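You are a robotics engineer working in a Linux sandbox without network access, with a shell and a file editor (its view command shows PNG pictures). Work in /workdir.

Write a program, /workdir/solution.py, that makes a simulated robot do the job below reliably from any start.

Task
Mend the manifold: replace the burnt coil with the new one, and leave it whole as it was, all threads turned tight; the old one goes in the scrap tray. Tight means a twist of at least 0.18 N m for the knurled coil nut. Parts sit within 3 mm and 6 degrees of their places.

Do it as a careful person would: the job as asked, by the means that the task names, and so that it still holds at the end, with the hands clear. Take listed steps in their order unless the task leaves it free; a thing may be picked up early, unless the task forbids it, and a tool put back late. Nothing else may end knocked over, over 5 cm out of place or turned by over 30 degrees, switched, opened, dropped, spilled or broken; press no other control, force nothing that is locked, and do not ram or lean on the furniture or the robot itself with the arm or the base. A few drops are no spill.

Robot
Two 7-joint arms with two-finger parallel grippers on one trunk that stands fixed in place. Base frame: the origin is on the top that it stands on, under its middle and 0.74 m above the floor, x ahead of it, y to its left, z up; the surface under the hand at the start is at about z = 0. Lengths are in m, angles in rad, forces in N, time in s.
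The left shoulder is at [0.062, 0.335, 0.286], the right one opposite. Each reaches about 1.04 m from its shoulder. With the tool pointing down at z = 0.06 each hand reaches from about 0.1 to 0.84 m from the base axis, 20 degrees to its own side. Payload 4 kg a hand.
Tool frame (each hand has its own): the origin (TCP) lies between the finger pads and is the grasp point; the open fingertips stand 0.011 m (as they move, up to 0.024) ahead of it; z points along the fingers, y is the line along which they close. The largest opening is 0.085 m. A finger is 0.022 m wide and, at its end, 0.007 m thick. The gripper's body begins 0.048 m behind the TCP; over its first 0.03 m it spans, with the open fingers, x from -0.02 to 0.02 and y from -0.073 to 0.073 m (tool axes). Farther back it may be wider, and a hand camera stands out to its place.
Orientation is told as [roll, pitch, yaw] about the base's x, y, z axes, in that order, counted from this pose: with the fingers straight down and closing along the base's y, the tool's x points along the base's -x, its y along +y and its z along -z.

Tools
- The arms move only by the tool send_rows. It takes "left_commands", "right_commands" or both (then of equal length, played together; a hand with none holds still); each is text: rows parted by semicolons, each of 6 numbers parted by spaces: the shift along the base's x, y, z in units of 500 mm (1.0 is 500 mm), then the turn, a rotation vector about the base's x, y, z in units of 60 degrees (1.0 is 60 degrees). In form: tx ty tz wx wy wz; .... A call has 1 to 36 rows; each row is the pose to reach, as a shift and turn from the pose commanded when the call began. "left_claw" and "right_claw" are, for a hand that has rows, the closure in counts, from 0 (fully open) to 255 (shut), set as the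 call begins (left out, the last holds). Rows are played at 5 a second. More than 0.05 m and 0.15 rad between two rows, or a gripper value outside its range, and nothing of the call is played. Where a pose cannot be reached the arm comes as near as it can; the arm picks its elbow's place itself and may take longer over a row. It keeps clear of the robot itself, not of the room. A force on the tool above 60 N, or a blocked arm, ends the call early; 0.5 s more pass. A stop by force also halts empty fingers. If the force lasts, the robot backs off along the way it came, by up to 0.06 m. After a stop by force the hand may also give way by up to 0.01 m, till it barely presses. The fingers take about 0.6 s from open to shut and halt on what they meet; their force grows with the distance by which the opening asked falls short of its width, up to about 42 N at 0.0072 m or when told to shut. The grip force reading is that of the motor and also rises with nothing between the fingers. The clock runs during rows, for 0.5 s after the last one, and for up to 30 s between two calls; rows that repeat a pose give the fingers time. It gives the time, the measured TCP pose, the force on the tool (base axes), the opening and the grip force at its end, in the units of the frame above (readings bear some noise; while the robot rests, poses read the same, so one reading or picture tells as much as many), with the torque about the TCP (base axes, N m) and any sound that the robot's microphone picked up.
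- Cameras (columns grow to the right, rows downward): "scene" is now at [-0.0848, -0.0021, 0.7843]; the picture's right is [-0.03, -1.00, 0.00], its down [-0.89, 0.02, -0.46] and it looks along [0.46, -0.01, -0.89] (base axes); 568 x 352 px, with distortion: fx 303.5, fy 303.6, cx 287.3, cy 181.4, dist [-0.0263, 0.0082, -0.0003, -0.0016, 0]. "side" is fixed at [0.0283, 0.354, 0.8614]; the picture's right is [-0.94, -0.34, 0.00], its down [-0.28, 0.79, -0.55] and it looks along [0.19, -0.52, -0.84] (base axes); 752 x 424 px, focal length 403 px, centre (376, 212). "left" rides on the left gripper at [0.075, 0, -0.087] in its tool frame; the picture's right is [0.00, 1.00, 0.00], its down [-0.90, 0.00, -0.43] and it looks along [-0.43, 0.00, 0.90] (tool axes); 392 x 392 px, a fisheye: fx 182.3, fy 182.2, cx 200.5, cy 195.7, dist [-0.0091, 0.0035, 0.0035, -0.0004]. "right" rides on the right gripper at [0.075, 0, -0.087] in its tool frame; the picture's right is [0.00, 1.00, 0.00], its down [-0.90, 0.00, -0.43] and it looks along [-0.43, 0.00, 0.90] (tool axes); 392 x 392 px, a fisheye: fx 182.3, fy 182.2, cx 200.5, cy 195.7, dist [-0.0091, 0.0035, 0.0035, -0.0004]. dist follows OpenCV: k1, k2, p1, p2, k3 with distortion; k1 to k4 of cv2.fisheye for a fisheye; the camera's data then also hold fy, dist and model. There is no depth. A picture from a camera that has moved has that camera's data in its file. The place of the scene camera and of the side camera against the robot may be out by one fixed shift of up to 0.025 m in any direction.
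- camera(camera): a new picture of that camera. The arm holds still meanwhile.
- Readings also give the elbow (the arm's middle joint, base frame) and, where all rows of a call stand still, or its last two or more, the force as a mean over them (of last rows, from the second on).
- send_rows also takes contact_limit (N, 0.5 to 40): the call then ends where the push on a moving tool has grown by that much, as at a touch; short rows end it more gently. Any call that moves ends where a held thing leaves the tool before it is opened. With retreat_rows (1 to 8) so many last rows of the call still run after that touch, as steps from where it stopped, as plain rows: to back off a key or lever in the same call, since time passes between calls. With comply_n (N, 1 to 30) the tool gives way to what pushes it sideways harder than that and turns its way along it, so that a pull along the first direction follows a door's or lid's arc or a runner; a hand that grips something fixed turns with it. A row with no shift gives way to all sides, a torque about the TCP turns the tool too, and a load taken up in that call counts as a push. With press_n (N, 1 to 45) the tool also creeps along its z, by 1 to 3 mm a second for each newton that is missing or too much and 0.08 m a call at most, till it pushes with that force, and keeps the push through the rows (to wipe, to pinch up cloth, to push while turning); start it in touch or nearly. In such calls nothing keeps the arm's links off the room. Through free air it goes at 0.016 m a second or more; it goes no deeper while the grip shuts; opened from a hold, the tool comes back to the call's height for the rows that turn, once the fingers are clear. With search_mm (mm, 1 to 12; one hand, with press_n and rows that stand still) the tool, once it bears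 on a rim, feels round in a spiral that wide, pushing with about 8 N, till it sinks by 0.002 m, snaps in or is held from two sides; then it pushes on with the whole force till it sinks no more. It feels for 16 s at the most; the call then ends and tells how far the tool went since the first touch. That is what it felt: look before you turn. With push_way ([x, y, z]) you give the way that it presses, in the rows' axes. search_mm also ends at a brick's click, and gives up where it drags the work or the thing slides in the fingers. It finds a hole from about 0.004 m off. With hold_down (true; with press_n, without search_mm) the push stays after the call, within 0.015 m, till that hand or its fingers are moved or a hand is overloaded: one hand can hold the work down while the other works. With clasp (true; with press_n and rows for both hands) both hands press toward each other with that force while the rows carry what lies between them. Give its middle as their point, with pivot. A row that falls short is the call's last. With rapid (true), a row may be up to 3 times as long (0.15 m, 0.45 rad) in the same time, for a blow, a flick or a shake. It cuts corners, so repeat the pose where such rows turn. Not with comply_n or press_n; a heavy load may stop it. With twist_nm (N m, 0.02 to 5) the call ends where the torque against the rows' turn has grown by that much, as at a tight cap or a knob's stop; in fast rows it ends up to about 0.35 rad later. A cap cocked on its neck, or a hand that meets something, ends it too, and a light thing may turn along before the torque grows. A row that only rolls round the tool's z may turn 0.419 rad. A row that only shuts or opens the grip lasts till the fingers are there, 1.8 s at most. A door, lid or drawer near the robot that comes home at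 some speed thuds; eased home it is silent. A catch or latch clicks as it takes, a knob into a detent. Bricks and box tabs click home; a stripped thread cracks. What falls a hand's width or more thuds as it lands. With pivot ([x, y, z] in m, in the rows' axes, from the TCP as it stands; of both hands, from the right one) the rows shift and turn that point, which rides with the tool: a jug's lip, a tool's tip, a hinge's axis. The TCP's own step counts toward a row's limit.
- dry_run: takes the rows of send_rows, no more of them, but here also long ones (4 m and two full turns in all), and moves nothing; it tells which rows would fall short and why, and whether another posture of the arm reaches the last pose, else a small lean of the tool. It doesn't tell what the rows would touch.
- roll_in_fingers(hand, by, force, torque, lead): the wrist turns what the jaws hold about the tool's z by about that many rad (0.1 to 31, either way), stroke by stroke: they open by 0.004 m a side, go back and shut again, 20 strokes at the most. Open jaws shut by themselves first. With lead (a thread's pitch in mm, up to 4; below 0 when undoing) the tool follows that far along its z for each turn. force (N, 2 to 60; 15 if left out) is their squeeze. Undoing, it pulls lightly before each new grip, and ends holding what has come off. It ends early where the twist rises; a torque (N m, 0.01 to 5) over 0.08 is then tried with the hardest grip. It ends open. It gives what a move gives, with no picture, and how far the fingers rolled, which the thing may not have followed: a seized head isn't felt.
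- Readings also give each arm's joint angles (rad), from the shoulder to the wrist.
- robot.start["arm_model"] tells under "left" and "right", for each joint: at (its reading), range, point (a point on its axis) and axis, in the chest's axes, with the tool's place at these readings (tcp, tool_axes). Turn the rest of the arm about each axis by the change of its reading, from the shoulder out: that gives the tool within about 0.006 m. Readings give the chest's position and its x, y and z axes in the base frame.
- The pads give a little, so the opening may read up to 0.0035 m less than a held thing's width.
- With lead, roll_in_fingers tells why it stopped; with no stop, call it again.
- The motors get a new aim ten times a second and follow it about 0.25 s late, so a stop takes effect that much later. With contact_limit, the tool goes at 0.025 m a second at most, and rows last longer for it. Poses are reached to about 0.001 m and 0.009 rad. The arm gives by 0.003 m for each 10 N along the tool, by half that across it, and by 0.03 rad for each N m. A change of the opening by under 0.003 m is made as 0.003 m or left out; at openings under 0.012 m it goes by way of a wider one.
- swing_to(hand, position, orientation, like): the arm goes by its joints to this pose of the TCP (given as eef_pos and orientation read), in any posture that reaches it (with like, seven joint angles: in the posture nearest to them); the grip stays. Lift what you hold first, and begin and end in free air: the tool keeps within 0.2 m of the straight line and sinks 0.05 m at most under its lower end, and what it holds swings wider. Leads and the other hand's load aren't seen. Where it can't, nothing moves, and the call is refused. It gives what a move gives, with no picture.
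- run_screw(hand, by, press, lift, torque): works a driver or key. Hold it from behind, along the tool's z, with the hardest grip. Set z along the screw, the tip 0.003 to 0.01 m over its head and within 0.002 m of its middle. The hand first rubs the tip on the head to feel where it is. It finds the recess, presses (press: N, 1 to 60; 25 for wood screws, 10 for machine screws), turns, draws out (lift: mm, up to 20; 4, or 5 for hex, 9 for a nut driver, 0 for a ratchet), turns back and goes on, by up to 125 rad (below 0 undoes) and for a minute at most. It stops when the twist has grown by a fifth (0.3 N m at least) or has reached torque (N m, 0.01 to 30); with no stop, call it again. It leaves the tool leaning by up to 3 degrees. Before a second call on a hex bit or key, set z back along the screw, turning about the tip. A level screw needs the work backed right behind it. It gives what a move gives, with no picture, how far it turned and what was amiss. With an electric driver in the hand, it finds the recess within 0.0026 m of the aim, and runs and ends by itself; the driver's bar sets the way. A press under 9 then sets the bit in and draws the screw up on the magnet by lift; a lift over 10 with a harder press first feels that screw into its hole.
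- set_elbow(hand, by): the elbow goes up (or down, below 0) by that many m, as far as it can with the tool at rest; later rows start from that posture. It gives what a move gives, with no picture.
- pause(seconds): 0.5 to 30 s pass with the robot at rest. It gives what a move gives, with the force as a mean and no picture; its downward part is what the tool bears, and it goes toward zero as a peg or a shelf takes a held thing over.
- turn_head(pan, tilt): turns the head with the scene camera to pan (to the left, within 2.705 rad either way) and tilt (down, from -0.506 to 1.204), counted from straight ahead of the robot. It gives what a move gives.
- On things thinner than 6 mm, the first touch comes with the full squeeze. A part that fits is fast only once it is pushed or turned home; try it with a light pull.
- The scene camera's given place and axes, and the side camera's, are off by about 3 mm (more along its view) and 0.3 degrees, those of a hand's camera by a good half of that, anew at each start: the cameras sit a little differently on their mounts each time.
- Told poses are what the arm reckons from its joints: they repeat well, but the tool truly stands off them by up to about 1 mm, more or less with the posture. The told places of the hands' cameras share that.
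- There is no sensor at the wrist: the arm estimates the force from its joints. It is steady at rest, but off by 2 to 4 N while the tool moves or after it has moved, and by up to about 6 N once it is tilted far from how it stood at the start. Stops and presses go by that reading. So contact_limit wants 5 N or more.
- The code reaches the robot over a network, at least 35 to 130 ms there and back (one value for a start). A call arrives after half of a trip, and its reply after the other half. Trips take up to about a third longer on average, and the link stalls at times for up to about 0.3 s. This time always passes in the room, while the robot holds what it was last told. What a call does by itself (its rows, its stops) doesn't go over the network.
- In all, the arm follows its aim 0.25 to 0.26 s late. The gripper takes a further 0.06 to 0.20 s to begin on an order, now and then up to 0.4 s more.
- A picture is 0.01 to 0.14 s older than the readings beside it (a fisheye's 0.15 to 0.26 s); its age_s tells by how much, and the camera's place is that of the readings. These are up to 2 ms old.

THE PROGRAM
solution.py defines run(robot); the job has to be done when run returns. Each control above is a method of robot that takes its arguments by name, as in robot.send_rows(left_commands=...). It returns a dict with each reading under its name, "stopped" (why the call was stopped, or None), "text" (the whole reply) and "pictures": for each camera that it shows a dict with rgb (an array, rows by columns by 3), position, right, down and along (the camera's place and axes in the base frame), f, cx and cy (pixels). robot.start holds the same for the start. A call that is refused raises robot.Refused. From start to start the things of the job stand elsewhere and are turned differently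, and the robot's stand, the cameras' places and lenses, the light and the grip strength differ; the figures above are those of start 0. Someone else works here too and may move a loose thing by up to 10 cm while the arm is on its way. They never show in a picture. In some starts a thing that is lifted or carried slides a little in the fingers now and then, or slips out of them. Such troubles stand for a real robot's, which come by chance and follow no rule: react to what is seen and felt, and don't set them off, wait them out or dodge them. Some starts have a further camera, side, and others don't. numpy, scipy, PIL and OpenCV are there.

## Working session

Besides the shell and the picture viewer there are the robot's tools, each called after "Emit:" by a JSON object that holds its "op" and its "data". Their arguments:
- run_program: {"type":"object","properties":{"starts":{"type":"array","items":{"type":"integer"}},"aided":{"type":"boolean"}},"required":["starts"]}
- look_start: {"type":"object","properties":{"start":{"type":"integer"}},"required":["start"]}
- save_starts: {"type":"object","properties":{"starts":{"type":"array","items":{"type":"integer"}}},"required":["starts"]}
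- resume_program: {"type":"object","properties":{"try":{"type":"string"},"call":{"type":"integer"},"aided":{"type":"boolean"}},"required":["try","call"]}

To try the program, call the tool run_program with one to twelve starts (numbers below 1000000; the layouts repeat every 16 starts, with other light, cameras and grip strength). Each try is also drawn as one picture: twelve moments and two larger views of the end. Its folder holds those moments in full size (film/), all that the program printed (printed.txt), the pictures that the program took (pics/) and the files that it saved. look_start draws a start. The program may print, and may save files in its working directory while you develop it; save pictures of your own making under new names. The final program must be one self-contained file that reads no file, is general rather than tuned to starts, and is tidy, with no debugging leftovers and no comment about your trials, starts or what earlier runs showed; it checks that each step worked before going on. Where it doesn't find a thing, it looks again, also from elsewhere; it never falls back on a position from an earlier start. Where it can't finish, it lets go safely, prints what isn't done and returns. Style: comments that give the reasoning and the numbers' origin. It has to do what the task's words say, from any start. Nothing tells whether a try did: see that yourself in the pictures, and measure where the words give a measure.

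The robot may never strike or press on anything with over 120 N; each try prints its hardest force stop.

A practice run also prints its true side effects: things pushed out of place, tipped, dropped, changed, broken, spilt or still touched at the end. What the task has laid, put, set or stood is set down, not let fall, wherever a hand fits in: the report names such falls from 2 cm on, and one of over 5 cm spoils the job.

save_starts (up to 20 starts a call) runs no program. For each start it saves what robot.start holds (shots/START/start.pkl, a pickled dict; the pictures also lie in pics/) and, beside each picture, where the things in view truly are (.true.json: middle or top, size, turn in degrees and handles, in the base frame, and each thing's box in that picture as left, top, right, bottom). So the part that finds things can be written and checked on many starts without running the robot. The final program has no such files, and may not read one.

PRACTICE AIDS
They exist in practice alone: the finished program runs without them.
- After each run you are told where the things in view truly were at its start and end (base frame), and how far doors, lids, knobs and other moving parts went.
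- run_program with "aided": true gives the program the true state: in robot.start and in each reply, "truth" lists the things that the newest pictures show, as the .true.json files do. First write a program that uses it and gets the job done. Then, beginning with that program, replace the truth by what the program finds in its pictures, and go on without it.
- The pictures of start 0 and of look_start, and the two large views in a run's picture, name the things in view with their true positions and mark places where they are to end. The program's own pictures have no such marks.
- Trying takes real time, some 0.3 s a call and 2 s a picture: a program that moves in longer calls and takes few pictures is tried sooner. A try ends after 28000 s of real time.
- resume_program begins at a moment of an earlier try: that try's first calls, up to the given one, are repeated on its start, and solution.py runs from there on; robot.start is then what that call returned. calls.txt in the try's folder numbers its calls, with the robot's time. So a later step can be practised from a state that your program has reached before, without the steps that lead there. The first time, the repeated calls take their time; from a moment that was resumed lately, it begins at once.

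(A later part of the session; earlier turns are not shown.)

```bash
cd /workdir; sed -n 1,350p src/f_job.py
```

```text
# ---------------------------------------------------------------- the job

STEEPEST = 1.1  # a hand that leans more than this would scrape the table
SLIDE = 0.022  # the fingers reach this far down a coil, so it may slide by that much and still be held
PITCH = 1.25 * MM  # M8
THREAD = 8 * MM  # from where the nut first rests on the thread to its seat
TIGHT = 0.18  # N m
RELEASE = 0.048  # jaws this far open clear the elbow's spout
LOOSE = 0.036  # the jaws' opening between two strokes on a nut
PATIENCE = 3000  # s on the robot's clock: about four times what the job takes

# What a hand holds: the part, its pose in the tool's frame and the jaws' width on it.
Hold = namedtuple("Hold", "part at width")


def lean(at):
    return np.pi - tilt(at)


class Job:
    def __init__(self, robot):
        self.robot = robot
        readings = dict(robot.start)
        self.arms = [Arm(robot, side, readings) for side in ("left", "right")]
        self.worker = self.arms[0]  # the arm that works at the manifold
        self.manifold = Thing("manifold", manifold_solids(), "green", (STEM, 0, 108), 40)
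        self.tray = Thing("scrap tray", tray_solids(), "red", (0, 0, 10), 200)
        # The elbow snaps on at 15 to 18 N; the others slide, and need just more than the force's noise.
        coil = [Span(X, (0, 0, 0), 33), Span(Y, (0, -2, 0), 38), Span(Z, (0, 0, 0), 35)]
        nut = [Span(heading(k * np.pi / 4), (0, 0, 0), 25.6) for k in range(4)] + [Span(Z, (0, 0, 0), 13)]
        # A fallen elbow is taken by a corner of the pads, which passes its spout by 1.5 mm.
        elbow = [Span(X, (0, 0, 0), 15.8), Span(Z, (0, 0, -0.5), 18.5),
                 *(Span(Y, (side * 9.2, 0, -8.2), 15.8, [side * np.pi / 4]) for side in (1, -1))]
        self.burnt = Part("burnt coil", coil_solids("burnt", "burnt"), "burnt", COIL_SEAT, coil, 5, 10)
        self.coil = Part("new coil", coil_solids("steel", "black"), "black", COIL_SEAT, coil, 5, 10)
        self.nut = Part("nut", nut_solids(), "white", NUT_SEAT, nut, 4.5, 6, is_round=True)
        self.elbow = Part("elbow", elbow_solids(), "green", ELBOW_SEAT, elbow, 8, 23)
        self.parts = [self.burnt, self.coil, self.nut, self.elbow]
        self.room = Room([self.manifold, self.tray, *self.parts])
        self.close_ups = []  # the views of the thing that was found last
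        self.misses = []  # arm and pose of each try to grip since the last one that worked
        self.jolted = False  # the manifold isn't fixed, so work on it may shift it by a mm or two
        self.setbacks = 0  # since the hands were last cleared

    # ------------------------------------------------------------ getting about

    def use(self, arm):
        """Have the other arm out of the way, to its own side, and this one in front."""
        for other in self.arms:
            if other is not arm and not other.parked:
                self.withdraw(other)
                other.swing(0.48, 1.6 * other.sign)
                other.parked = True
        if arm.parked:
            arm.swing(0.38, -0.9 * arm.sign)
            arm.parked = False
        return arm

    def withdraw(self, arm):
        """Lift the hand above all that is on the table, so that it may swing."""
        distance, bearing = arm.bearing(arm.aim[:3, 3])
        roll = np.clip(arm.wrist(arm.aim)[3], 1.0, 5.3)
        if arm.aim[2, 3] < 0.38:
            self.travel(arm, tool(arm.base + heading(bearing) * np.clip(distance, 0.3, 0.55) + Z * 0.39, bearing + roll))

    def arms_for(self, place):
        """The arms by how well they reach a place; the working one is worth 0.06 m of stretch."""
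        return sorted(self.arms, key=lambda arm: arm.strain(place) - 0.06 * (arm is self.worker))

    def route(self, arm, goal, *beyond):
        """A way to the goal that stays just clear of all things, or None. The arm must reach `beyond` too."""
        heights = self.room.heights(0.012, arm.hold and arm.hold.part)
        outline, start = arm.outline(), arm.aim
        margin = SLIDE + 0.003 if arm.hold else 0.012
        # Where the camera would swing into the robot, the hand turns somewhere else on its way.
        turning = [start[:3, 3] + share * (goal - start)[:3, 3] + X * ahead
                   for ahead in (0.06, 0.12, 0) for share in (0.5, 0, 1)]
        for via in [[]] + [[pose(place, at[:3, :3]) for at in (start, goal)] for place in turning]:
            poses = arm.arc([start, *via, goal])
            lifts = ndimage.maximum_filter1d([max(0.0, margin - clearance(heights, at, outline)) for at in poses], 3)
            stops = [start, *(shifted(at, Z * lift) for at, lift in zip(poses, lifts)), goal]
            path = line([b for a, b in zip([None, *stops], stops) if a is None or max(apart(a, b)) > 1e-6] + [goal])
            tried = path + line([goal, *beyond])
            reached, hopeless = arm.reachable(tried)
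            if reached == len(tried):
                return path
            if hopeless or reached >= len(path):
                return None
        return None

    def travel(self, arm, goal):
        path = self.route(arm, goal)
        if path is None:  # the elbow drifts sideways as the hand turns, which may be in the way
            arm.raise_elbow()
            path = self.route(arm, goal)
        if path is None:
            raise Setback(f"the {arm.side} hand finds no way")
        arm.play(path)

    # ------------------------------------------------------------ finding things

    def look_round(self, arm, target, count, height=0.075):
        """Views of a place from different sides, from as near as the hand can get."""
        self.use(arm)
        if abs(arm.read("joint angles")[2]) > 0.8:
            arm.raise_elbow()
        if arm.read("grip_width") < 0.08:
            arm.grip(0.085)
        heights = self.room.heights(0.012)
        hand = Shape(hand_solids(0.085), 0.05)
        choices = []
        for offset, yaw in itertools.product(lattice(0.1, 0.05), np.arange(12) * np.pi / 6):
            at = tool(target + offset + Z * height, yaw)
            at = shifted(at, Z * max(0.0, 0.012 - clearance(heights, at, arm.outline())))
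            eye = placed(at, CAMERA)
            sight = (target - eye) @ at[:3, :3] @ CAMERA_AXIS / norm(target - eye)
            hidden = hand.cast(at, eye, target + lattice(0.012, 0.024))[0].min() < 1
            if sight > 0.7 and not hidden and arm.likely(at):
                choices.append((at, eye, 12 * norm(at[:3, 3] - target) + 20 * arm.strain(at[:3, 3])))
        views = []

        def cost(choice):
            at, eye, far = choice
            sides = [(e - target)[:2] / max(norm((e - target)[:2]), 0.06) for e in (eye, *(v.eye for v in views))]
            alike = max([-0.4] + [sides[0] @ side for side in sides[1:]])
            return far + 2 * alike + 0.15 * abs(arm.wrist(at)[3] - arm.wrist(arm.aim)[3]) - norm(sides[0])

        for _ in range(count):
            choices.sort(key=cost)
            for at, _, _ in choices[:40]:
                del choices[0]
                path = self.route(arm, at)
                if path:
                    arm.play(path)
                    views.append(arm.look())
                    break
        if not views:
            raise Setback("there is no place to look from")
        return views

    def survey(self):
        """See from above what is where, and measure the working hand's camera on the manifold."""
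        for arm in self.arms:
            if not arm.parked and arm.aim[2, 3] < 0.4:
                arm.back_out(0.42 - arm.aim[2, 3])
        arm = self.use(self.arms[0])
        arm.swing(0.38, -0.9 * arm.sign)
        arm.grip(0)  # shut fingers hide least
        views = []
        for y in (0.12, -0.2):
            self.travel(arm, tool((0.27, y, 0.34), np.pi))
            views.append(arm.look())
        for thing in self.room.things:
            thing.lose()
        for thing in (self.manifold, self.tray):
            self.sight(thing, views, thing.last, 0.8)
        self.room.survey(views)
        if self.manifold.at is None:
            self.locate(self.manifold)
        for part in (self.burnt, self.nut, self.elbow):
            part.at, part.mounted, part.sure = self.seat(part), True, True
        self.coil.last = self.manifold.at[:3, 3]  # it is laid out beside it
        self.sight(self.coil, views, self.coil.last, 0.42)
        places = [self.stem()] * 3 + [thing.at[:3, 3] for thing in (self.tray, self.coil) if thing.at is not None]
        self.worker = arm = min(self.arms, key=lambda arm: sum(map(arm.strain, places)))
        self.locate(self.manifold, 4, arm.trim)
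        return True

    def sight(self, thing, views, middle, radius):
        """Take the likeliest match in distant views for the thing, and keep the next two as leads."""
        where = norm((GRID - middle)[..., :2], axis=-1) < radius
        if thing in self.parts:  # the leaflet is full of pictures of them
            where &= self.room.tall < 0.06
        thing.at, *thing.leads = thing.sightings(views, self.room.screens(thing), where)[:3] or [None]

    def guesses(self, thing):
        """Where a thing may be: where it was, then what looks like it round there, then all over the table."""
        tried = []
        for middle in (None, thing.last * [1, 1, 0], *(np.array([0.25, y, 0.0]) for y in (0.0, 0.4, -0.4))):
            if middle is not None:
                self.sight(thing, self.look_round(self.arms_for(middle)[0], middle, 2, height=0.24), middle, 0.4)
            for guess in [thing.at, *thing.leads]:
                if guess is not None and all(apart(guess, other)[0] > 0.012 for other in tried):
                    tried += [] if thing.sure else [guess]
                    yield guess
            thing.at = None

    def locate(self, thing, count=2, trim=None):
        """Find a thing's exact pose, or raise a setback. Returns the close views of it."""
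        if thing in self.parts and self.off_stem(thing.last if thing.at is None else thing.at[:3, 3]) < 0.03:
            views = self.locate(self.manifold)
            if self.identify(thing, self.seat(thing), views):
                return views
            thing.lose()
        for guess in self.guesses(thing):
            thing.at = guess  # the hand keeps clear of it
            if thing is self.manifold:
                target = placed(guess, np.array([-STEM, 0, 95]) * MM)
            else:
                target = guess[:3, 3]
            views = self.look_round(self.arms_for(target)[0] if trim is None else self.worker, target, count)
            if thing in self.parts and self.tray.at is not None and apart(self.tray.at, guess)[0] < 0.13:
                self.tray.sure = self.identify(self.tray, self.tray.at, views)  # it may have been pushed
            if self.identify(thing, guess, views, trim):
                return views
            print(f"The {thing.name} isn't at {guess[:2, 3].round(2)}.")
            thing.at, thing.sure = None, False
        raise Setback(f"the {thing.name} isn't to be seen")

    def identify(self, thing, guess, views, trim=None):
        """Take a thing's pose from close views, if they show it. Given `trim`, measure the camera on it too."""
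        screens = self.room.screens(thing)
        at = thing.recognise(guess, views, screens)
        if at is None or thing in self.parts and self.floats(thing, at):
            return False
        if trim is not None:
            at = fit(thing.shape, at, views, LEVEL * [1, 1, 0.1, 1, 1, 1], screens, trim, (2, 1.5, 1.5) + (1,) * 7)
            at = shifted(at, -Z * at[2, 3])
        thing.at, thing.last, thing.sure, thing.leads = at, at[:3, 3], True, []
        self.close_ups = views
        if thing is self.manifold:
            self.jolted = False
            for part in self.parts:  # what is on the stem has moved with it
                if part.at is not None and part.mounted:
                    part.at = shifted(part.at, (self.stem() - part.at[:3, 3]) * [1, 1, 0])
        elif thing in self.parts:
            thing.mounted = self.off_stem(at[:3, 3]) < 0.006 and at[2, 3] > 0.05
            if thing.mounted and abs(at[2, 2]) > 0.95:  # the stem holds it straight
                height = thing.seat if abs(at[2, 3] - thing.seat) < 0.002 else at[2, 3]
                thing.at = pose(self.stem() + Z * height, levelled(at)[:3, :3])
            if thing is self.elbow and abs(at[2, 2]) < 0.2:  # it has rolled onto its spout, but its body is round
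                thing.at = at = levelled(at)
            # Heights are good to 2 mm or so, so what is nearly on the ground is on it.
            above = thing.shape.foot(at) - TRAY_FLOOR * MM * self.in_tray(at)
            if above < 0.004:
                thing.at = shifted(at, -Z * above)
        return True

    def floats(self, part, at):
        """Whether a pose rests on nothing, like those that match the leaflet. A coil may lie on the board."""
        corners = placed(at, part.shape.corners)
        return (corners[:, 2].min() > (0.005 if part is self.nut else 0.014)
                and all(shape.distance(there, corners) > 0.01 for shape, there in self.room.screens(part)))

    def confirm(self, thing, view, within):
        """A last look before the hand closes in, since someone may have moved the thing meanwhile."""
        at, share = thing.match(thing.at, [view], self.room.screens(thing))
        if norm((at - thing.at)[:2, 3]) > within or share < 0.2:
            self.jolted |= thing is self.manifold
            self.tray.sure &= thing is not self.tray
            raise Setback(f"the {thing.name} isn't where it was")

    def stem(self):
        return placed(self.manifold.at, -X * STEM * MM)

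    def off_stem(self, place):
        return norm((place - self.stem())[:2])

    def seat(self, part):
        return pose(self.stem() + Z * part.seat, self.manifold.at[:3, :3])

    # ------------------------------------------------------------ handling parts

    def dip(self, at, grip, floor):
        """How far a hand that grips there must be raised to stay 1 mm above the floor."""
        return max(0.0, floor + 0.001 - placed(at, hand_outline(round(grip.width, 3)))[:, 2].min())

    def missed(self, arm, at):
        """A cost for gripping in a way that has just failed, so that the next try differs."""
        return 0.5 * sum(other is arm and apart(at, miss)[1] < 0.2 for other, miss in self.misses)

    def grips(self, arm, part, home):
        """The grips that there is room for where the part lies, with their costs."""
        for grip in part.grips:
            at = part.at @ grip.at
            if lean(at) > STEEPEST or abs(at[2, 1]) > 0.5 or home and not grip.home or not arm.likely(at):
                continue
            dip = self.dip(at, grip, part.shape.foot(part.at))
            cost = (lean(at) ** 2 + 0.3 * (not grip.home) + 0.05 * abs(arm.wrist(at)[3] - arm.wrist(arm.aim)[3])
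                    + self.missed(arm, at))
            # Next to another thing the jaws open less, or grip higher up or off the middle.
            ways = []
            for gap, rise, side in itertools.product((GAP, GAP / 2), (dip, dip + 0.005), (0, 0.006, -0.006)):
                if rise < 0.008 and not (home and (side or rise > dip)):
                    there = shifted(at, Z * rise) @ pose(X * side)
                    way = grip._replace(at=inv(part.at) @ there, gap=gap)
                    space = self.room.space(part, there, way)
                    if space > -0.002:
                        ways.append((cost + 20 * (GAP - gap) + 50 * (rise + abs(side)) + 150 * max(0, 0.004 - space), way))
                    if space > 0.004:
                        break
            yield from sorted(ways, key=lambda entry: entry[0])[:1]

    def stances(self, part, grip):
        """The ways that a part so held can be stood down, with costs: as it lies, or turned towards upright."""
        across = grip.at[:3, 1]
        for quarter, short in ((0, 0), *itertools.product((1, -1), (0, 0.26, 0.45))):
            rest = levelled(part.at @ pose(axes=rot(across * quarter * np.pi / 2)))
            if part in (self.coil, self.elbow) and tilt(rest) < 0.1:
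                rest = self.manifold.at  # turned as it will be fitted
            elif part is not self.burnt and tilt(rest) > 0.1 and not quarter:
                rest = turned(rest, Z)  # it is no nearer upright, but lying another way it may allow other grips
            at = rest @ pose(axes=rot(-across * quarter * short))  # let go on an edge, it settles the rest of the way
            hand = at @ grip.at
            if lean(hand) < STEEPEST and self.dip(hand, grip, part.shape.foot(at)) < 0.005:
                yield (abs(quarter) if part is self.burnt else 2 * tilt(rest)) + lean(hand) ** 2 + 2 * short, at[:3, :3]

    def spots(self, part, arms):
        """Bare places near the part, in good reach of these arms, away from tall things and the robot."""
        heights = self.room.heights(0.004, part)
        free, open_ = (ndimage.distance_transform_edt(heights <= low) * CELL for low in (0, 0.06))
        cost = (norm(GRID - part.at[:3, 3], axis=-1) + 8 * (0.06 - free).clip(0) + 2 * (0.12 - open_).clip(0)
                + 3 * (0.15 - GRID[..., 0]).clip(0) + 5 * sum(arm.strain(GRID) for arm in arms))
        cost[free < 0.03] = np.inf
        spots = []
        while len(spots) < 5 and np.isfinite(cost.min()):
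            spots.append(GRID[np.unravel_index(cost.argmin(), cost.shape)])
            cost[norm(GRID - spots[-1], axis=-1) < 0.05] = np.inf
        return spots

    def place_for(self, arm, part, grip, spots):
        """The best pose at one of the spots that the arm can stand the part in, or None."""
        grip = grip._replace(gap=max(GAP, RELEASE - grip.width))
        places = []
        for (cost, axes), (rank, spot), yaw in itertools.product(self.stances(part, grip), enumerate(spots), yaws(12)):
            at = pose(spot, yaw @ axes)
            places.append((cost + 0.25 * rank + 0.3 * norm(rotvec(yaw)),
                           shifted(at, Z * (spot[2] - part.shape.foot(at)))))
        places = (at for at in cheapest_first(places) if arm.likely(at @ grip.at)
                  and self.room.space(part, shifted(at @ grip.at, Z * 0.004), grip) > 0.002)
        for at in itertools.islice(places, 20):
            if self.route(arm, shifted(at @ grip.at, Z * HOVER), shifted(at @ grip.at, -Z * 0.012)):
                return at
        return None

    def within_reach(self, arm, part, grip):
        at = part.at @ grip.at
        return self.route(arm, backed(at), at, shifted(at, Z * HOVER)) is not None

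    def pick(self, arm, part, grip):
        """Grip the part and lift it clear."""
        self.misses.append((arm, part.at @ grip.at))
        arm.grip(grip.width + grip.gap)
        self.travel(arm, backed(part.at @ grip.at))
        view = arm.look()
        self.confirm(part, view, within=0.004)
        if not part.mounted:
            at = fit(part.shape, part.at, [*self.close_ups, view], LEVEL, self.room.screens(part))
            part.at = shifted(at, Z * (part.at - at)[2, 3])
        self.jolted |= part.mounted
```

```bash
cd /workdir; sed -n 351,700p src/f_job.py; cat dev/wrap.py dev/elb.py dev/f.sh dev/o.sh
```

```text
        part.home = False
        if arm.go(part.at @ grip.at, contact_limit=10):
            raise Setback(f"the fingers met something on their way round the {part.name}")
        arm.settle()
        # The jaws centre the part between them; across that, it stays where it is.
        held = shifted(inv(grip.at), placed(inv(arm.at), arm.aim[:3, 3]) * [1, 0, 1])
        if part is self.nut and part.mounted:
            self.unscrew(arm)
        else:
            arm.grip(0)
        width = arm.read("grip_width")
        if abs(width - grip.width) > (0.003 if grip.home else 0.008):
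            raise Setback(f"the jaws read {width} m on the {part.name}")
        arm.hold = Hold(part, held, width)
        self.lift(arm)
        self.misses = []

    def lift(self, arm):
        """Raise what is held off the ground, or off the stem."""
        part, start = arm.hold.part, arm.aim
        part.at = arm.at @ arm.hold.at
        rise = STEM_TOP * MM + 0.008 - part.shape.foot(part.at) if self.off_stem(part.at[:3, 3]) < 0.01 else 0.0
        if arm.go(shifted(start, Z * max(rise, 0.012)), step=0.005, contact_limit=1.5 * part.push):
            arm.go(start, step=0.005, contact_limit=10)
            self.let_go(arm)
            raise Setback(f"the {part.name} doesn't come free")
        part.at, part.mounted = arm.at @ arm.hold.at, False

    def let_go(self, arm):
        opening = arm.read("grip_width") + GAP
        if arm.hold:
            part = arm.hold.part
            part.at = arm.at @ arm.hold.at
            part.mounted = self.off_stem(part.at[:3, 3]) < 0.006
            arm.hold, opening = None, max(opening, RELEASE)
        arm.grip(opening)
        arm.back_out()

    def put(self, arm, place):
        """Lower what is held until it touches down, and let go."""
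        part, goal = arm.hold.part, place @ inv(arm.hold.at)
        self.travel(arm, shifted(goal, Z * HOVER))
        part.at = arm.at @ arm.hold.at
        if self.in_tray(place):
            self.confirm(self.tray, arm.look(), within=0.008)
        if arm.go(shifted(goal, Z * (SLIDE + 0.003)), contact_limit=8):
            self.room.bare[norm(GRID - place[:3, 3] * [1, 1, 0], axis=-1) < 0.05] = False
            raise Setback(f"something is in the way of the {part.name}")
        if not arm.go(shifted(goal, -Z * 0.012), step=0.002, contact_limit=6):
            raise Setback(f"the {part.name} found no ground")
        self.let_go(arm)
        part.at, part.home = levelled(place), part is self.burnt and self.in_tray(place)

    def shift(self, part, next_arm, spots=()):
        """Move a part to one of the spots or, failing that, to a bare place in reach of the next arm."""
        arms = [self.worker] if part.mounted else self.arms_for(part.at[:3, 3])
        plans = [(arm, spots) for arm in arms if any(arm.strain(spot) < 0.1 for spot in spots)]
        for arm, spots in plans + [(arm, self.spots(part, [arm, next_arm])) for arm in arms]:
            grips = [(cost + min((stance for stance, _ in self.stances(part, grip)), default=9), grip)
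                     for cost, grip in self.grips(arm, part, home=part.mounted)]
            for grip in cheapest_first(grips)[:30]:
                if self.within_reach(self.use(arm), part, grip):
                    place = self.place_for(arm, part, grip, spots)
                    if place is not None:
                        self.pick(arm, part, grip)
                        # Unscrewing leaves the hand turned another way.
                        better = self.place_for(arm, part, grip, spots) if part.round else None
                        return self.put(arm, place if better is None else better)
        raise Setback(f"no hand can get at the {part.name}")

    def recover(self):
        """After a setback: stand down what is still held, and get the fingers clear."""
        for arm in (arm for arm in self.arms if not arm.parked):
            hold, width = arm.hold, arm.read("grip_width")
            if hold and (width < hold.width - 0.005 or "left the tool" in arm.readings["text"]):
                print(f"The {hold.part.name} has slipped out of the fingers.")
                hold.part.at, hold.part.mounted = arm.at @ hold.at, False
                hold.part.lose()
                arm.hold, self.jolted = None, True
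                self.let_go(arm)  # the jaws may have shut on the stem
            elif hold and self.setbacks > 3:  # no good place was to be had, so it goes straight down
                arm.go_towards(shifted(arm.aim, -Z * arm.aim[2, 3]), step=0.004, contact_limit=6)
                self.let_go(arm)
            elif hold:
                self.lift(arm)
                place = self.place_for(arm, hold.part, Grip(inv(hold.at), width), self.spots(hold.part, [arm]))
                if place is None:
                    raise Setback(f"there is no place for the {hold.part.name}")
                self.put(arm, place)
            elif arm.aim[2, 3] < 0.16:
                self.let_go(arm)
        self.setbacks = 0

    # ------------------------------------------------------------ the nut

    def sweep(self, arm):
        """How far the hand can turn where it is, clockwise and anticlockwise from above."""
        roll, limits = arm.wrist(arm.aim)[3], []
        for end in arm.ROLL:
            angles = np.linspace(0, end - roll, 30)
            reached, _ = arm.reachable([turned(arm.aim, Z * angle) for angle in angles])
            limits.append(angles[-1] if reached == len(angles) else angles[max(0, reached - 3)])
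        if limits[1] - limits[0] < 1:
            raise Setback("the hand has no room to turn")
        return limits

    def turn(self, arm, start, angle, height, rate, **options):
        """Turn the hand about the stem to that angle from `start`, rising or sinking to that height."""
        def angle_of(at):
            return arm.wrist(at)[3] - arm.wrist(start)[3]

        before = np.array([angle_of(arm.aim), arm.aim[2, 3]])
        count = max(1, int(np.ceil(abs(angle - before[0]) / rate)))
        stopped = arm.play([pose((*start[:2, 3], z), rot(Z * a) @ start[:3, :3])
                            for a, z in np.linspace(before, (angle, height), count + 1)], **options)
        return angle_of(arm.aim), stopped

    def unscrew(self, arm):
        """Undo the nut stroke by stroke, following the thread. Ends holding it, free on the thread's end."""
        start = arm.aim
        low, high = self.sweep(arm)
        height = start[2, 3]
        top = max(height, height - self.nut.at[2, 3] + self.nut.seat + THREAD)
        left = 2 * np.pi * (THREAD / PITCH + 0.4)
        while left > 0:
            arm.grip(LOOSE)
            self.turn(arm, start, low, height, 0.38)
            arm.settle()
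            arm.grip(0)
            stroke = min(high - low, left)
            height = min(top, height + stroke / (2 * np.pi) * PITCH)
            self.turn(arm, start, low + stroke, height, 0.28)
            left -= stroke

    def try_twist(self, arm, axis, by):
        """Turn a gripped nut on by that angle and let it go. Returns the twist that it bore.

        The torque reading wanders with the posture, but not while the arm rests, so what it loses as
        the jaws open is that twist. The pads slip at 0.25 to 0.4 N m, which spares the thread.
        """
        arm.play([swung(arm.aim, axis, -angle) for angle in np.linspace(0, by, 5)[1:]])
        loaded = arm.read("torque")[2]
        arm.grip(LOOSE)
        return loaded - arm.read("torque")[2]

    def tighten(self, arm, start):
        """Run the nut down from the thread's end, where `start` grips it, until its twist counts as tight."""
        arm.grip(LOOSE)  # it settles square on the thread, however it sat in the fingers
        arm.go(start)
        low, high = self.sweep(arm)
        turns, twists = 0.0, [0.0]

        def height(turns):
            return start[2, 3] - min(turns * PITCH, THREAD - 0.001)

        while turns < THREAD / PITCH + 3:
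            angle, _ = self.turn(arm, start, high, height(turns), 0.38)
            arm.settle()
            arm.grip(0)
            end = low + 0.3
            if not turns:  # a light push starts the thread
                reached, _ = self.turn(arm, start, end, height(0), 0.14, press_n=4, twist_nm=0.3)
            else:
                reached, _ = self.turn(arm, start, end, height(turns + (angle - end) / (2 * np.pi)), 0.2, twist_nm=0.3)
            twists.append(self.try_twist(arm, start[:3, 3], 0.25))
            turns += (angle - reached + 0.25) / (2 * np.pi)
            # One such measure may be 0.1 N m off, so it takes two in a row.
            if min(twists[-2:]) > TIGHT and turns > THREAD / PITCH - 1.5:
                print(f"The nut is home after {turns:.1f} turns and bears {twists[-2]:.2f}, then {twists[-1]:.2f} N m.")
                return
        raise Setback("the nut doesn't come tight")

    # ------------------------------------------------------------ the steps
    # Each looks first, returns True if it finds its work done, and otherwise does the next bit of it.

    def take_off(self, part):
        self.locate(part)
        if part.mounted:
            self.shift(part, self.worker)
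        return True

    def in_tray(self, at):
        return self.tray.at is not None and all(abs(placed(inv(self.tray.at), at[:3, 3])) < (0.055, 0.045, 0.034))

    def scrap(self):
        if not self.tray.sure:
            self.locate(self.tray)
        self.locate(self.burnt)
        if self.burnt.home and self.in_tray(self.burnt.at):
            return self.tray.sure
        spots = sorted((lattice(1, 1) * [25, 15, 0] + Z * TRAY_FLOOR) * MM, key=norm)
        self.shift(self.burnt, self.arms_for(self.tray.at[:3, 3])[0], placed(self.tray.at, np.array(spots)))
        return False

    def refit(self, part):
        if self.jolted and not part.mounted:
            self.locate(self.manifold)
        self.locate(part)
        if part.home and part.mounted:
            shift, turn = apart(part.at, self.seat(part))
            if shift < 0.002 and (part.round or turn < np.radians(4.5)):
                return True
        if part.mounted or not self.mount(part):
            self.shift(part, self.worker)
        return False

    def mount(self, part):
        """Bring a loose part home on the stem. Returns False if it doesn't lie right for that."""
        arm = self.worker
        # Only the worker's own camera places a part well enough.
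        if tilt(part.at) > 0.05 or self.arms_for(part.at[:3, 3])[0] is not arm:
            return False
        clear = STEM_TOP * MM + part.half - part.seat + SLIDE + 0.003  # this far above its seat it clears the stem

        def goal_for(held):
            goals = [self.seat(part) @ pose(axes=yaw) @ inv(held) for yaw in yaws(8 if part.round else 1)]
            for goal in sorted(filter(arm.likely, goals), key=lambda at: -arm.wrist(at)[3]):
                if self.route(self.use(arm), shifted(goal, Z * clear), goal):
                    return goal
            return None

        grips = cheapest_first(self.grips(arm, part, home=True))
        grip = next((grip for grip in grips
                     if goal_for(inv(grip.at)) is not None and self.within_reach(arm, part, grip)), None)
        if grip is None:
            return False
        self.pick(arm, part, grip)
        goal = goal_for(arm.hold.at)
        if goal is None:
            raise Setback("the hand finds no way to the stem")
        self.travel(arm, shifted(goal, Z * clear))
        part.at = arm.at @ arm.hold.at
        self.confirm(self.manifold, arm.look(), within=0.002)
        arm.settle()
        self.jolted, arm.snapped = True, False
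        rest = shifted(goal, Z * THREAD * part.round)
        if not arm.go(shifted(rest, -Z * 0.007), step=0.002, contact_limit=part.push) and part.round:
            arm.hold = arm.hold._replace(at=arm.hold.at @ FLIPS[0])
            raise Setback("the nut passes the thread, so it is upside down")
        # A part that catches stops 8 mm or more too high. So may a coil that has slid in the fingers:
        # if feeling round takes that no further, the next look tells which it is.
        for attempt in range(4):
            allowed = SLIDE if attempt and part is self.coil else 0.006
            if arm.snapped if part is self.elbow else arm.at[2, 3] - rest[2, 3] < allowed:
                break
            if attempt == 3:
                raise Setback(f"the {part.name} doesn't go down the stem")
            arm.play([arm.aim] * 3, press_n=max(part.push, 8), search_mm=3)
        if part.round:
            arm.hold, part.at, part.mounted = None, self.seat(part), True
            self.tighten(arm, pose((*self.stem()[:2], rest[2, 3]), levelled(rest)[:3, :3]))
        self.let_go(arm)
        part.home = arm.snapped or part is not self.elbow
        return True

    def try_other_nut(self):
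        """All threads are to be tight, so the blue coil's nut gets a stroke too, of 0.4 rad.

        Its elbow stays on: the jaws straddle that, and its spout leaves them 0.6 rad of play either way.
        """
        self.locate(self.manifold)
        nut = self.manifold.at @ pose(np.array([STEM, 0, NUT_SEAT]) * MM)
        axis, choices = nut[:3, 3], []
        for arm, grip in itertools.product(self.arms, self.nut.grips):
            at = shifted(nut @ grip.at, Z * self.dip(nut @ grip.at, grip, self.nut.shape.foot(nut)))
            ends = [swung(at, axis, angle) for angle in (0.2, -0.2)]
            if (abs(grip.at[0, 1]) > 0.99 and lean(at) < 0.6
                    and all(arm.likely(end) and self.room.space(self.manifold, end, grip) > 0 for end in ends)):
                choices.append((lean(at) + 0.2 * arm.parked + self.missed(arm, ends[0]), (arm, *ends)))
        for arm, start, end in cheapest_first(choices):
            if self.route(self.use(arm), backed(start), start, end):
                self.misses.append((arm, start))
                arm.grip(LOOSE)
                self.travel(arm, backed(start))
                self.confirm(self.manifold, arm.look(), within=0.005)
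                if arm.go(start, contact_limit=10):
                    raise Setback("the fingers met something on their way round the other nut")
                arm.settle()
                arm.grip(0)
                twist = self.try_twist(arm, axis, 0.4)
                print(f"The other nut bears {twist:.2f} N m.")
                arm.back_out()
                self.misses = []
                return twist > TIGHT
        raise Setback("no hand can get at the other nut")

    def finish(self):
        for arm in self.arms:
            if not arm.parked:
                self.withdraw(arm)
        return True

    def run(self):
        steps = [("finding the things", self.survey),
                 ("taking off the elbow", lambda: self.take_off(self.elbow)),
                 ("taking off the nut", lambda: self.take_off(self.nut)),
                 ("putting the burnt coil in the scrap tray", self.scrap),
                 ("fitting the new coil", lambda: self.refit(self.coil)),
                 ("fitting and tightening the nut", lambda: self.refit(self.nut)),
                 ("fitting the elbow", lambda: self.refit(self.elbow)),
                 ("tightening the other nut", self.try_other_nut),
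                 ("seeing that the burnt coil is still in the tray", self.scrap)]
        undone, stuck = [], False
        for name, step in steps:
            if stuck or not self.insist(step, PATIENCE):
                undone.append(name)
                # Each step builds on the one before, save those away from the stem.
                stuck = stuck or step not in (self.scrap, self.try_other_nut) or self.burnt.mounted
        self.insist(self.finish, np.inf)
        print("Not done: " + "; ".join(undone) if undone else "The manifold is mended.")

    def insist(self, step, until):
        for _ in range(12):
            if self.worker.readings["clock"] > until:
                break
            try:
                if self.setbacks:
                    self.recover()
                if step():
                    return True
            except (Setback, self.robot.Refused) as trouble:
                print(f"Setback: {trouble}")
                self.setbacks += 1
        return False


def run(robot):
    Job(robot).run()

# ================= development wrapper =================
import resource as _rs
cv2.setNumThreads(1)
import pickle as _pk, time as _tm, traceback as _tb
_LOG=[]; _OUT=[]; _SHOTS=[]; _N=[0,0]; _LAST={}; _print=print
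def note(*a): _OUT.append('#%d t%.0f '%(_N[0],_LAST.get('clock',0))+' '.join(str(x) for x in a))
def print(*a): note('PRINT',*a); _N.append(0); len(_N)<14 and _print('#%d'%_N[0],*[str(x)[:110] for x in a])
_CAP=1500
class _Enough(BaseException): pass
class _Spy:
    def __init__(s,r): s.r=r; s.start=r.start; s.Refused=r.Refused; _LAST.update(r.start)
    def __getattr__(s,name):
        def f(**kw):
            try: d=getattr(s.r,name)(**kw)
            except s.r.Refused as e: note('REFUSED',name,e); raise
            if name=='dry_run':
                _N[1]+=1
                if 'every row' not in d['text']: note('   dry',d['text'][:150].replace('\n','|'))
                return d
            _N[0]+=1; _LAST.update(d)
            if d.get('clock',0)>_CAP: raise _Enough()
            _LOG.append(dict(n=_N[0],call=name,kw={k:v for k,v in kw.items() if 'commands' not in k},**{k:v for k,v in d.items() if k!='pictures'}))
            ex=' | '.join(l[:90] for l in d['text'].split('\n') if not l.startswith(('clock','left','right','chest','head pan','taken')))
            if name=='camera':
                c=kw['camera']; _SHOTS.append(dict(tag=len(_SHOTS),cam=c,pic=d['pictures'][c],n=_N[0],truth=d.get('truth'),trim=[a.trim.copy() for a in _JOB[0].arms if a.side==c][0],read={k:v for k,v in _LAST.items() if k not in('pictures','truth','arm_model')}))
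            elif name!='pause':
                h=kw.get('hand') or ('left' if 'left_commands' in kw else 'right'); g=lambda k:d[h+'_'+k]
                note('  ',name[:5],h[0],len(kw.get(h+'_commands','').split(';')),{k:v for k,v in kw.items() if k not in(h+'_commands','hand','position','orientation','like')} or '',g('eef_pos'),np.round(g('orientation'),2).tolist(),'F',g('contact_force'),'Tz',g('torque')[2],'w',g('grip_width'),'q3 %.1f'%g('joint angles')[2],ex)
            return d
        return f
def _fmt(a):
    if isinstance(a,np.ndarray) and a.shape==(4,4): return '<%s yaw %.1f tilt %.1f>'%((a[:3,3]*1e3).round(1),np.degrees(np.arctan2(a[1,0],a[0,0])),np.degrees(tilt(a)))
    if isinstance(a,Grip): return 'grip'+_fmt(a.at)+'%.0f+%.0f'%(a.width*1e3,a.gap*1e3)
    if isinstance(a,(Thing,)): return a.name
    if isinstance(a,Arm): return a.side
    if isinstance(a,list): return '[%d]'%len(a)
    if isinstance(a,np.ndarray): return str(a.round(3)) if a.size<8 else '[%d]'%len(a)
    return str(a)[:20]
def _trace(cls,name,after=None,before=True):
    f=getattr(cls,name)
    def g(self,*a,**k):
        if before: note(name,*map(_fmt,a))
        t=_tm.process_time(); r=f(self,*a,**k)
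        if after: note(name,'->',after(self,r,*a),'cpu %.1f'%(_tm.process_time()-t))
        return r
    setattr(cls,name,g)
for _n in ('locate','pick','put','shift','recover','mount','look_round','unscrew','tighten','try_other_nut'): _trace(Job,_n)
def _truth(thing,at):
    nm={'manifold':'manifold base','nut':'knurled coil nut','elbow':'drain elbow'}.get(thing.name,thing.name)
    T=[t for t in (_SHOTS[-1]['truth'] or []) if t['name']==nm]
    if not T: return ''
    off={'manifold':(0,0,52),'scrap tray':(0,0,15),'nut':(0,0,0),'elbow':(0,7,0)}.get(thing.name,(0,-2,0)); c=placed(at,np.array(off)*MM); t=min(T,key=lambda t:norm(c-t['centre']))
    return 'ERR %s true yaw %d tilt %d'%(((c-t['centre'])*1e3).round(1),t['yaw'],t['tilt'])
def _rec(s,r,guess,views,screens):
    _LOG.append(dict(n=_N[0],call='recognise',name=s.name,guess=guess,result=r,shot=len(_SHOTS),count=len(views)))
    return '%s shots<%d '%(s.name,len(_SHOTS))+('None' if r is None else _fmt(r)+' s %.0f %.2f '%score(s.shape,r,views,screens)+_truth(s,r))
for _c in (Thing,Part): _trace(_c,'recognise',_rec,False)
_trace(Thing,'sightings',lambda s,r,views,screens,w:s.name+' '+' '.join(_fmt(a)+'%.0f %.2f'%score(s.shape,a,views,screens) for a in r[:3]),False)
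_JOB=[]
def _init(self,robot,f=Job.__init__): f(self,robot); _JOB.append(self)
Job.__init__=_init
def _conf(self,thing,view,within,f=Job.confirm):
    sc=self.room.screens(thing); at=thing.match(thing.at,[view],sc)[0]; note('confirm',thing.name,((at-thing.at)[:3,3]*1e3).round(1),'s %.0f %.2f'%score(thing.shape,at,[view],sc)); return f(self,thing,view,within)
Job.confirm=_conf
_trace(Job,'survey',lambda s,r:'worker %s trim %s %s'%(s.worker.side,(s.worker.trim[:3]*1e3).round(1),np.degrees(s.worker.trim[3:]).round(2)))
_job_run=run
def run(robot):
    try: _job_run(_Spy(robot))
    except _Enough: _print('CAPPED')
    except Exception: _OUT.append(_tb.format_exc()); _print('CRASH',_tb.format_exc()[-400:])
    finally:
        note('END dry runs',_N[1],'pictures',len(_SHOTS),'cpu %.0f'%_tm.process_time(),'MB',_rs.getrusage(0).ru_maxrss//1024)
        open('out.txt','w').write('\n'.join(_OUT)+'\n'); _pk.dump(_SHOTS,open('shots.pkl','wb')); _pk.dump(_LOG,open('log.pkl','wb'))

# righting practice for the elbow and the nut
_CAP=800
def _run(self):
    rng=np.random.default_rng(int(_SHOTS[0]['pic']['rgb'].sum())) if self.insist(self.survey,9e9) else 0
    self.insist(lambda:self.take_off(self.elbow),9e9)
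    part=self.elbow; arm=self.worker; home=part.at[:3,3]*[1,1,0]
    nut=rng.random()<0.34
    if nut: self.insist(lambda:self.take_off(self.nut),9e9); part=self.nut; home=part.at[:3,3]*[1,1,0]
    def cycle():
        self.locate(part); note('STATE',part.name,_fmt(part.at),'spout z %.2f'%part.at[2,1],_truth(part,part.at))
        if tilt(part.at)<0.1 and nut: part.at=part.at@FLIPS[0]; note('PRETEND')
        elif tilt(part.at)<0.1:
            if self.arms_for(part.at[:3,3])[0] is not arm: return self.shift(part,arm)
            g=next(g for g in cheapest_first(self.grips(arm,part,True)) if self.within_reach(self.use(arm),part,g)); self.pick(arm,part,g)
            for _ in range(50):
                goal=tool(home+Z*0.04,rng.uniform(0,6.3),heading(rng.uniform(0,6.3))*rng.uniform(0.7,0.9))
                if not arm.likely(goal): continue
                goal=shifted(goal,Z*max(0,0.006-clearance(self.room.heights(0.012,part),goal,arm.outline())))
                path=self.route(arm,goal)
                if path and goal[2,3]<0.06: break
            arm.play(path); note('TIP'); self.let_go(arm); part.sure=False; return False
        self.shift(part,arm)
        return False
    for _ in range(2): self.insist(cycle,700)
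Job.run=_run
sh dev/o.sh $1 ${2:-50} ${3:-9999} 175 | grep "STATE\|PRINT\|TIP\|pick \|put " | cut -d' ' -f1,3- | sed 's/cpu.*//; s/STATE elbow/E/; s/STATE nut/N/; s/PRINT //; s/ERR.*true yaw [-0-9]*/true/; s/spout z [-0-9.]*//; s/ yaw [-0-9.]*//g; s/pick \(.\)[a-z]* [a-z]* grip/pick \1/; s/put \(.\)[a-z]*/put \1/; s/\.[0-9]\b//g' | tr '\n' '|' | sed 's/|\(#[0-9]* [EN] \)/\n\1/g; s/|#[0-9]*/ |/g' | cut -c1-210; echo
#!/bin/sh
# usage: o.sh run from to  -> traced lines without moves and dry runs
awk -v a=${2:-0} -v b=${3:-99999} '{n=substr($1,2)+0; if(substr($1,1,1)!="#"||(n>=a&&n<=b))print}' runs/$1/out.txt | grep -v '^#[0-9]* t[0-9]*    \(send\|swing\|set_e\|dry\)' | grep -v 'look_round\|locate manifold$' | sed 's/  */ /g; s/ tilt 0.0>/>/g' | cut -c1-${4:-170}
```

```bash
cd /workdir; ls runs | grep 029; for r in $(ls runs | grep '029_start' | head -10); do echo == $r; sh dev/f.sh $r 30 9999 | cut -c1-150 | head -12; done
```

```text
029_start0
029_start11
029_start12
029_start3
029_start6
029_start7
== 029_start0
#32 pick r<[ 0. 0. 17.] tilt 180>16+16 | put r <[300. 74. 9]> | pick r<[ 0. 0. 20] tilt 180>26+16 | put r <[144. 30. 6]>
#101 N <[144 29 6]>  true tilt 0 | pick r<[ -0. 14 -20. ] tilt 45>26+16 | put r <[144. 30. 14.] tilt 104>
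#121 N <[147 19 12] tilt 90>  true tilt 90 | pick r<[17 0. 10. ] tilt 120>26+16 | put r <[144. 30. 11.] tilt 25>
#140 N <[139 28 6]>  true tilt 180 | pick r<[-14 0. -20. ] tilt 45>26+16 | put r <[144. 30. 12] tilt 90>
#159 N <[143 30 12] tilt 90>  true tilt 90 | pick r<[-20 -0. -0. ] tilt 90>13+16 | put r <[144. 30. 12] tilt 90>
#179 N <[143 31. 12] tilt 90>  true tilt 90 | pick r<[-17 0. 10. ] tilt 120>26+16 | put r <[192. 46. 9] tilt 14>
#200 N <[192 47 6]>  true tilt 0 | pick r<[ 14 0. -20. ] tilt 45>26+16 | put r <[180. 42. 12] tilt 90>
#219 N <[180 43. 12] tilt 90>  true tilt 90 | pick r<[17 -0. 10. ] tilt 120>26+16 | put r <[180. 42. 11.] tilt 25>
#238 N <[179 42 6]>  true tilt 180 | pick r<[ -0. 10. -21] tilt 30>26+16 | put r <[320. 178. 14.] tilt 104>
#257 N <[322 175 12] tilt 90>  true tilt 90 | pick r<[ 0. 17 10. ] tilt 120>26+16 | put r <[324. 178. 9] tilt 14>
#276 N <[326 178 6]>  true tilt 0 | pick r<[ 14 0. -20. ] tilt 45>26+16 | put r <[324. 178. 14.] tilt 104>
#296 N <[332 174 12] tilt 90>  true tilt 90 | pick r<[ 0. -10. 17] tilt 150>26+16 | put r <[324. 174. 6]>
== 029_start11
#32 pick r<[ 0. 0. 17.] tilt 180>16+16 | put r <[280. 150. 9]>
#51 E <[279 151 9]>  true tilt 0 | pick r<[ 0. 0. 17.] tilt 180>16+16 | TIP | The elbow isn't at [0.28 0.14].
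#80 E <[310 185 7] tilt 90>  true tilt 90 | pick r<[18 -0. -0] tilt 90>18+16 | put r <[280. 154. 7] tilt 90>
#99 E <[279 152 7] tilt 90>  true tilt 90 | pick r<[18 -0. -0] tilt 90>18+16 | put r <[280. 154. 7] tilt 90>
#118 E <[280. 153 7] tilt 90>  true tilt 90 | pick r<[18 -0. -0] tilt 90>18+16 | put r <[280. 154. 7] tilt 90>
#137 E <[280 154. 7] tilt 90>  true tilt 90 | pick r<[18 -0. -0] tilt 90>18+16 | put r <[280. 154. 7] tilt 90>
#157 E <[280. 153 7] tilt 90>  true tilt 90 | pick r<[21 0. 3] tilt 135>16+16 | put r <[280. 154. 12] tilt 25>
#176 E <[285. 164 7] tilt 90>  true tilt 90 | pick r<[18 -0. -0] tilt 90>18+16 | put r <[280. 154. 7] tilt 90>
#195 E <[280 155 7] tilt 90>  true tilt 90 | pick r<[18 -0. -0] tilt 90>18+16 | put r <[280. 154. 7] tilt 90>
#215 E <[279 154 7] tilt 90>  true tilt 90 | pick r<[30 -0. -0] tilt 135>16+16 | Setback: the jaws read 0 m on the elbow
#230 E <[278 155. 7] tilt 90>  true tilt 90 | pick r<[18 -0. -0] tilt 90>18+16 | put r <[280. 154. 7] tilt 90>
#250 E <[280 155 7] tilt 90>  true tilt 90 | pick r<[18 -0. -0] tilt 90>18+16 | put r <[280. 154. 7] tilt 90> | Setback: the held thing left the tool 
== 029_start12
#30 pick l<[ 0. 0. 17.] tilt 180>16+16 | put l <[ 324. -182. 9]> | pick l<[ 0. 0. 20] tilt 180>26+16 | put l <[ 268. -130. 6]>
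#100 N <[ 267 -129 6]>  true tilt 0 | pick l<[ 14 0. -20. ] tilt 45>26+16 | put l <[252. -82. 12] tilt 90>
#119 N <[249 -80 12] tilt 90>  true tilt 90 | pick l<[14 0. 14] tilt 135>26+16 | put l <[248. -82. 9] tilt 14>
#138 N <[247 -80 6]>  true tilt 180 | pick l<[ 0. -14 -20. ] tilt 45>26+16 | put l <[248. -82. 12] tilt 90>
#157 N <[247 -82 12] tilt 90>  true tilt 90 | pick l<[ -0. -14 14] tilt 135>26+16 | put l <[248. -82. 9] tilt 14>
#176 N <[248 -81 6]>  true tilt 0 | pick l<[-14 0. -20. ] tilt 45>26+16 | put l <[248. -82. 12] tilt 90>
#195 N <[245. -83 12] tilt 90>  true tilt 90 | pick l<[-20 0. 4] tilt 120>26+16 | put l <[248. -82. 11.] tilt 25>
#214 N <[249 -86 6]>  true tilt 180 | pick l<[ -0. 14 -20. ] tilt 45>26+16 | Setback: the nut isn't where it was
#228 N <[251. -86 6] tilt 180>  true tilt 180 | pick l<[ -0. 14 -20. ] tilt 45>26+16 | put l <[252. -86. 12] tilt 90>
#247 N <[252 -86 12] tilt 90>  true tilt 90 | pick l<[-0. 14 14] tilt 135>26+16 | put l <[252. -86. 9] tilt 14>
#266 N <[251 -87 6]>  true tilt 0 | pick l<[ -0. 14 -20. ] tilt 45>26+16 | put l <[252. -86. 12] tilt 90>
#285 N <[252 -85 12] tilt 90>  true tilt 90 | pick l<[ 0. 14 14] tilt 135>26+16 | put l <[252. -86. 9] tilt 14>
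== 029_start3
#32 pick r<[-0. -0. 17.] tilt 180>16+16 | put r <[296. 126. 9]> | pick r<[ 0. 0. 20] tilt 180>26+16 | put r <[300. 54. 6]>
#101 N <[300 53 6]>  true tilt 0 | pick r<[-14 -0. -20. ] tilt 45>26+16 | put r <[304. 54. 14.] tilt 104>
#120 N <[306 49 12] tilt 90>  true tilt 90 | pick r<[-14 -0. 14] tilt 135>26+16 | Setback: the nut isn't where it was
#133 N <[306 49 12] tilt 90>  true tilt 90 | pick r<[-17 0. 10. ] tilt 120>26+16 | put r <[304. 54. 9] tilt 14>
#153 N <[302 51 6]>  true tilt 180 | pick r<[ 14 -0. -20. ] tilt 45>26+16 | put r <[304. 54. 14.] tilt 104>
#174 N <[301 50 12] tilt 90>  true tilt 90 | pick r<[14 -0. 14] tilt 135>26+16 | Setback: the nut isn't where it was
#187 N <[301 50 12] tilt 90>  true tilt 90 | pick r<[17 0. 10. ] tilt 120>26+16 | put r <[304. 54. 9] tilt 14>
#207 N <[302 55 6]>  true tilt 0 | pick r<[ 10. -0. -21] tilt 30>26+16 | put r <[304. 54. 12] tilt 90>
#226 N <[302 55 12] tilt 90>  true tilt 90 | pick r<[17 0. 10. ] tilt 120>26+16 | put r <[304. 54. 9] tilt 14>
#245 N <[302 55 6]>  true tilt 180 | pick r<[ 14 0. -20. ] tilt 45>26+16 | put r <[304. 54. 12] tilt 90>
#264 N <[309 53 12] tilt 90>  true tilt 90 | pick r<[17 -0. 10. ] tilt 120>26+16 | put r <[304. 54. 9] tilt 14>
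#284 N <[303 56 6]>  true tilt 0 | pick r<[-14 -0. -20. ] tilt 45>26+16 | Setback: the nut isn't where it was
== 029_start6
#30 pick l<[-0. -0. 17.] tilt 180>16+16 | put l <[148. -38. 9]>
#49 E <[148 -38 9]>  true tilt 0 | pick l<[ 0. -0. 17.] tilt 180>16+16 | TIP | The elbow isn't at [ 0.16 -0.04].
#80 E <[160 -72 7] tilt 90>  true tilt 90 | pick l<[21 -0. 3] tilt 135>16+16 | put l <[148. -74. 12] tilt 25>
#100 E <[153 -70 7] tilt 90>  true tilt 90 | pick l<[21 -0. 3] tilt 135>16+16 | put l <[148. -70. 12] tilt 25>
#120 E <[149 -76 9]>  true tilt 0 | pick l<[ 0. 0. 17.] tilt 180>16+16 | TIP | The elbow isn't at [ 0.14 -0.05].
#150 E <[115 -66 7] tilt 90>  true tilt 90 | pick l<[18 0. -0] tilt 90>18+16 | put l <[148. -66. 7] tilt 90>
#169 E <[147 -66 7] tilt 90>  true tilt 90 | pick l<[18 -0. -0] tilt 90>18+16 | put l <[148. -66. 7] tilt 90>
#189 E <[146 -66 7] tilt 90>  true tilt 90 | pick l<[30 -0. -0] tilt 135>16+16 | Setback: the fingers met something on their way round the elbow
#204 E <[146 -66 7] tilt 90>  true tilt 90 | pick l<[30 -0. -0] tilt 135>16+16 | Setback: the fingers met something on their way round the elbow
#218 E <[146 -66 7] tilt 90>  true tilt 90 | pick l<[18 -0. -0] tilt 90>18+16 | put l <[148. -66. 7] tilt 90>
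#238 E <[148 -67. 7] tilt 90>  true tilt 90 | pick l<[18 -0. -0] tilt 90>18+16 | put l <[148. -66. 7] tilt 90>
#257 E <[149 -65 7] tilt 90>  true tilt 90 | pick l<[18 -0. -0] tilt 90>18+16 | put l <[148. -66. 7] tilt 90>
== 029_start7
#30 pick l<[ 0. 0. 17.] tilt 180>16+16 | put l <[ 304. -198. 9]>
#49 E <[ 303 -197 9]>  true tilt 0 | pick l<[-0. 0. 17.] tilt 180>16+16 | TIP | The elbow isn't at [ 0.29 -0 ].
#80 E <[ 243 -242 7] tilt 90>  true tilt 90 | Setback: no hand can get at the elbow
#88 E <[ 242 -242 7] tilt 90>  true tilt 90 | Setback: no hand can get at the elbow
#96 E <[ 242 -242 7] tilt 90>  true tilt 90 | Setback: no hand can get at the elbow
#104 E <[ 243 -242 7] tilt 90>  true tilt 90 | Setback: no hand can get at the elbow
#112 E <[ 243 -242 7] tilt 90>  true tilt 90 | Setback: no hand can get at the elbow
#120 E <[ 243 -242 7] tilt 90>  true tilt 90 | Setback: no hand can get at the elbow
#128 E <[ 243 -242 7] tilt 90>  true tilt 90 | Setback: no hand can get at the elbow
#136 E <[ 243 -242 7] tilt 90>  true tilt 90 | Setback: no hand can get at the elbow
#144 E <[ 242 -242 7] tilt 90>  true tilt 90 | Setback: no hand can get at the elbow
#152 E <[ 243 -242 7] tilt 90>  true tilt 90 | Setback: no hand can get at the elbow
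```

```bash
cd /workdir; grep -n "elbow = \[" -A2 src_v2/f_job.py src_v3/f_job.py | cut -c1-220; ls runs | cut -d_ -f1 | uniq | tr '\n' ' '; for r in $(ls runs | grep '028_start' | head -10); do echo == $r; sh dev/f.sh $r 30 9999 | grep -v " N <" | cut -c1-170 | head -6; done
```

```text
src_v2/f_job.py:29:        elbow = [(X, (0, 0, 0), 15.8), (Y, (0, 7, 3), 29.5)]
src_v2/f_job.py-30-        self.burnt = Part("burnt coil", coil_solids("burnt", "burnt"), "burnt", COIL_SEAT, coil, 5, 10)
src_v2/f_job.py-31-        self.coil = Part("new coil", coil_solids("steel", "black"), "black", COIL_SEAT, coil, 5, 10)
--
src_v3/f_job.py:29:        elbow = [(X, (0, 0, 0), 15.8), (Y, (0, 7, 3), 29.5)]
src_v3/f_job.py-30-        self.burnt = Part("burnt coil", coil_solids("burnt", "burnt"), "burnt", COIL_SEAT, coil, 5, 10)
src_v3/f_job.py-31-        self.coil = Part("new coil", coil_solids("steel", "black"), "black", COIL_SEAT, coil, 5, 10)
002 003 004 005 006 007 008 009 010 011 013 014 015 016 017 018 019 020 021 022 023 024 025 026 027 028 029 == 028_start0
#32 pick r<[ 0. 0. 17.] tilt 180>16+16 | put r <[300. 74. 9]> | STATE <[300 74 9]>  | pick r<[ 0. -0. 17.] tilt 180>16+16 | Setback: tipped | The elbow has slipped out of

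== 028_start11
#32 pick r<[ 0. 0. 17.] tilt 180>16+16 | put r <[280. 150. 9]> | STATE <[280 150 9]>  | pick r<[-0. 0. 17.] tilt 180>16+16 | Setback: tipped | The elbow has slipped out o

== 028_start12
#30 pick l<[ 0. -0. 17.] tilt 180>16+16 | put l <[ 288. -162. 9]> | STATE <[ 288 -161 9]>  | pick l<[ 0. -0. 17.] tilt 180>16+16 | Setback: tipped | The elbow has slipped

== 028_start6
#30 pick l<[ 0. 0. 17.] tilt 180>16+16 | put l <[148. -38. 9]> | STATE <[148 -38 9]>  | pick l<[ 0. 0. 17.] tilt 180>16+16 | Setback: tipped | The elbow has slipped out o
```

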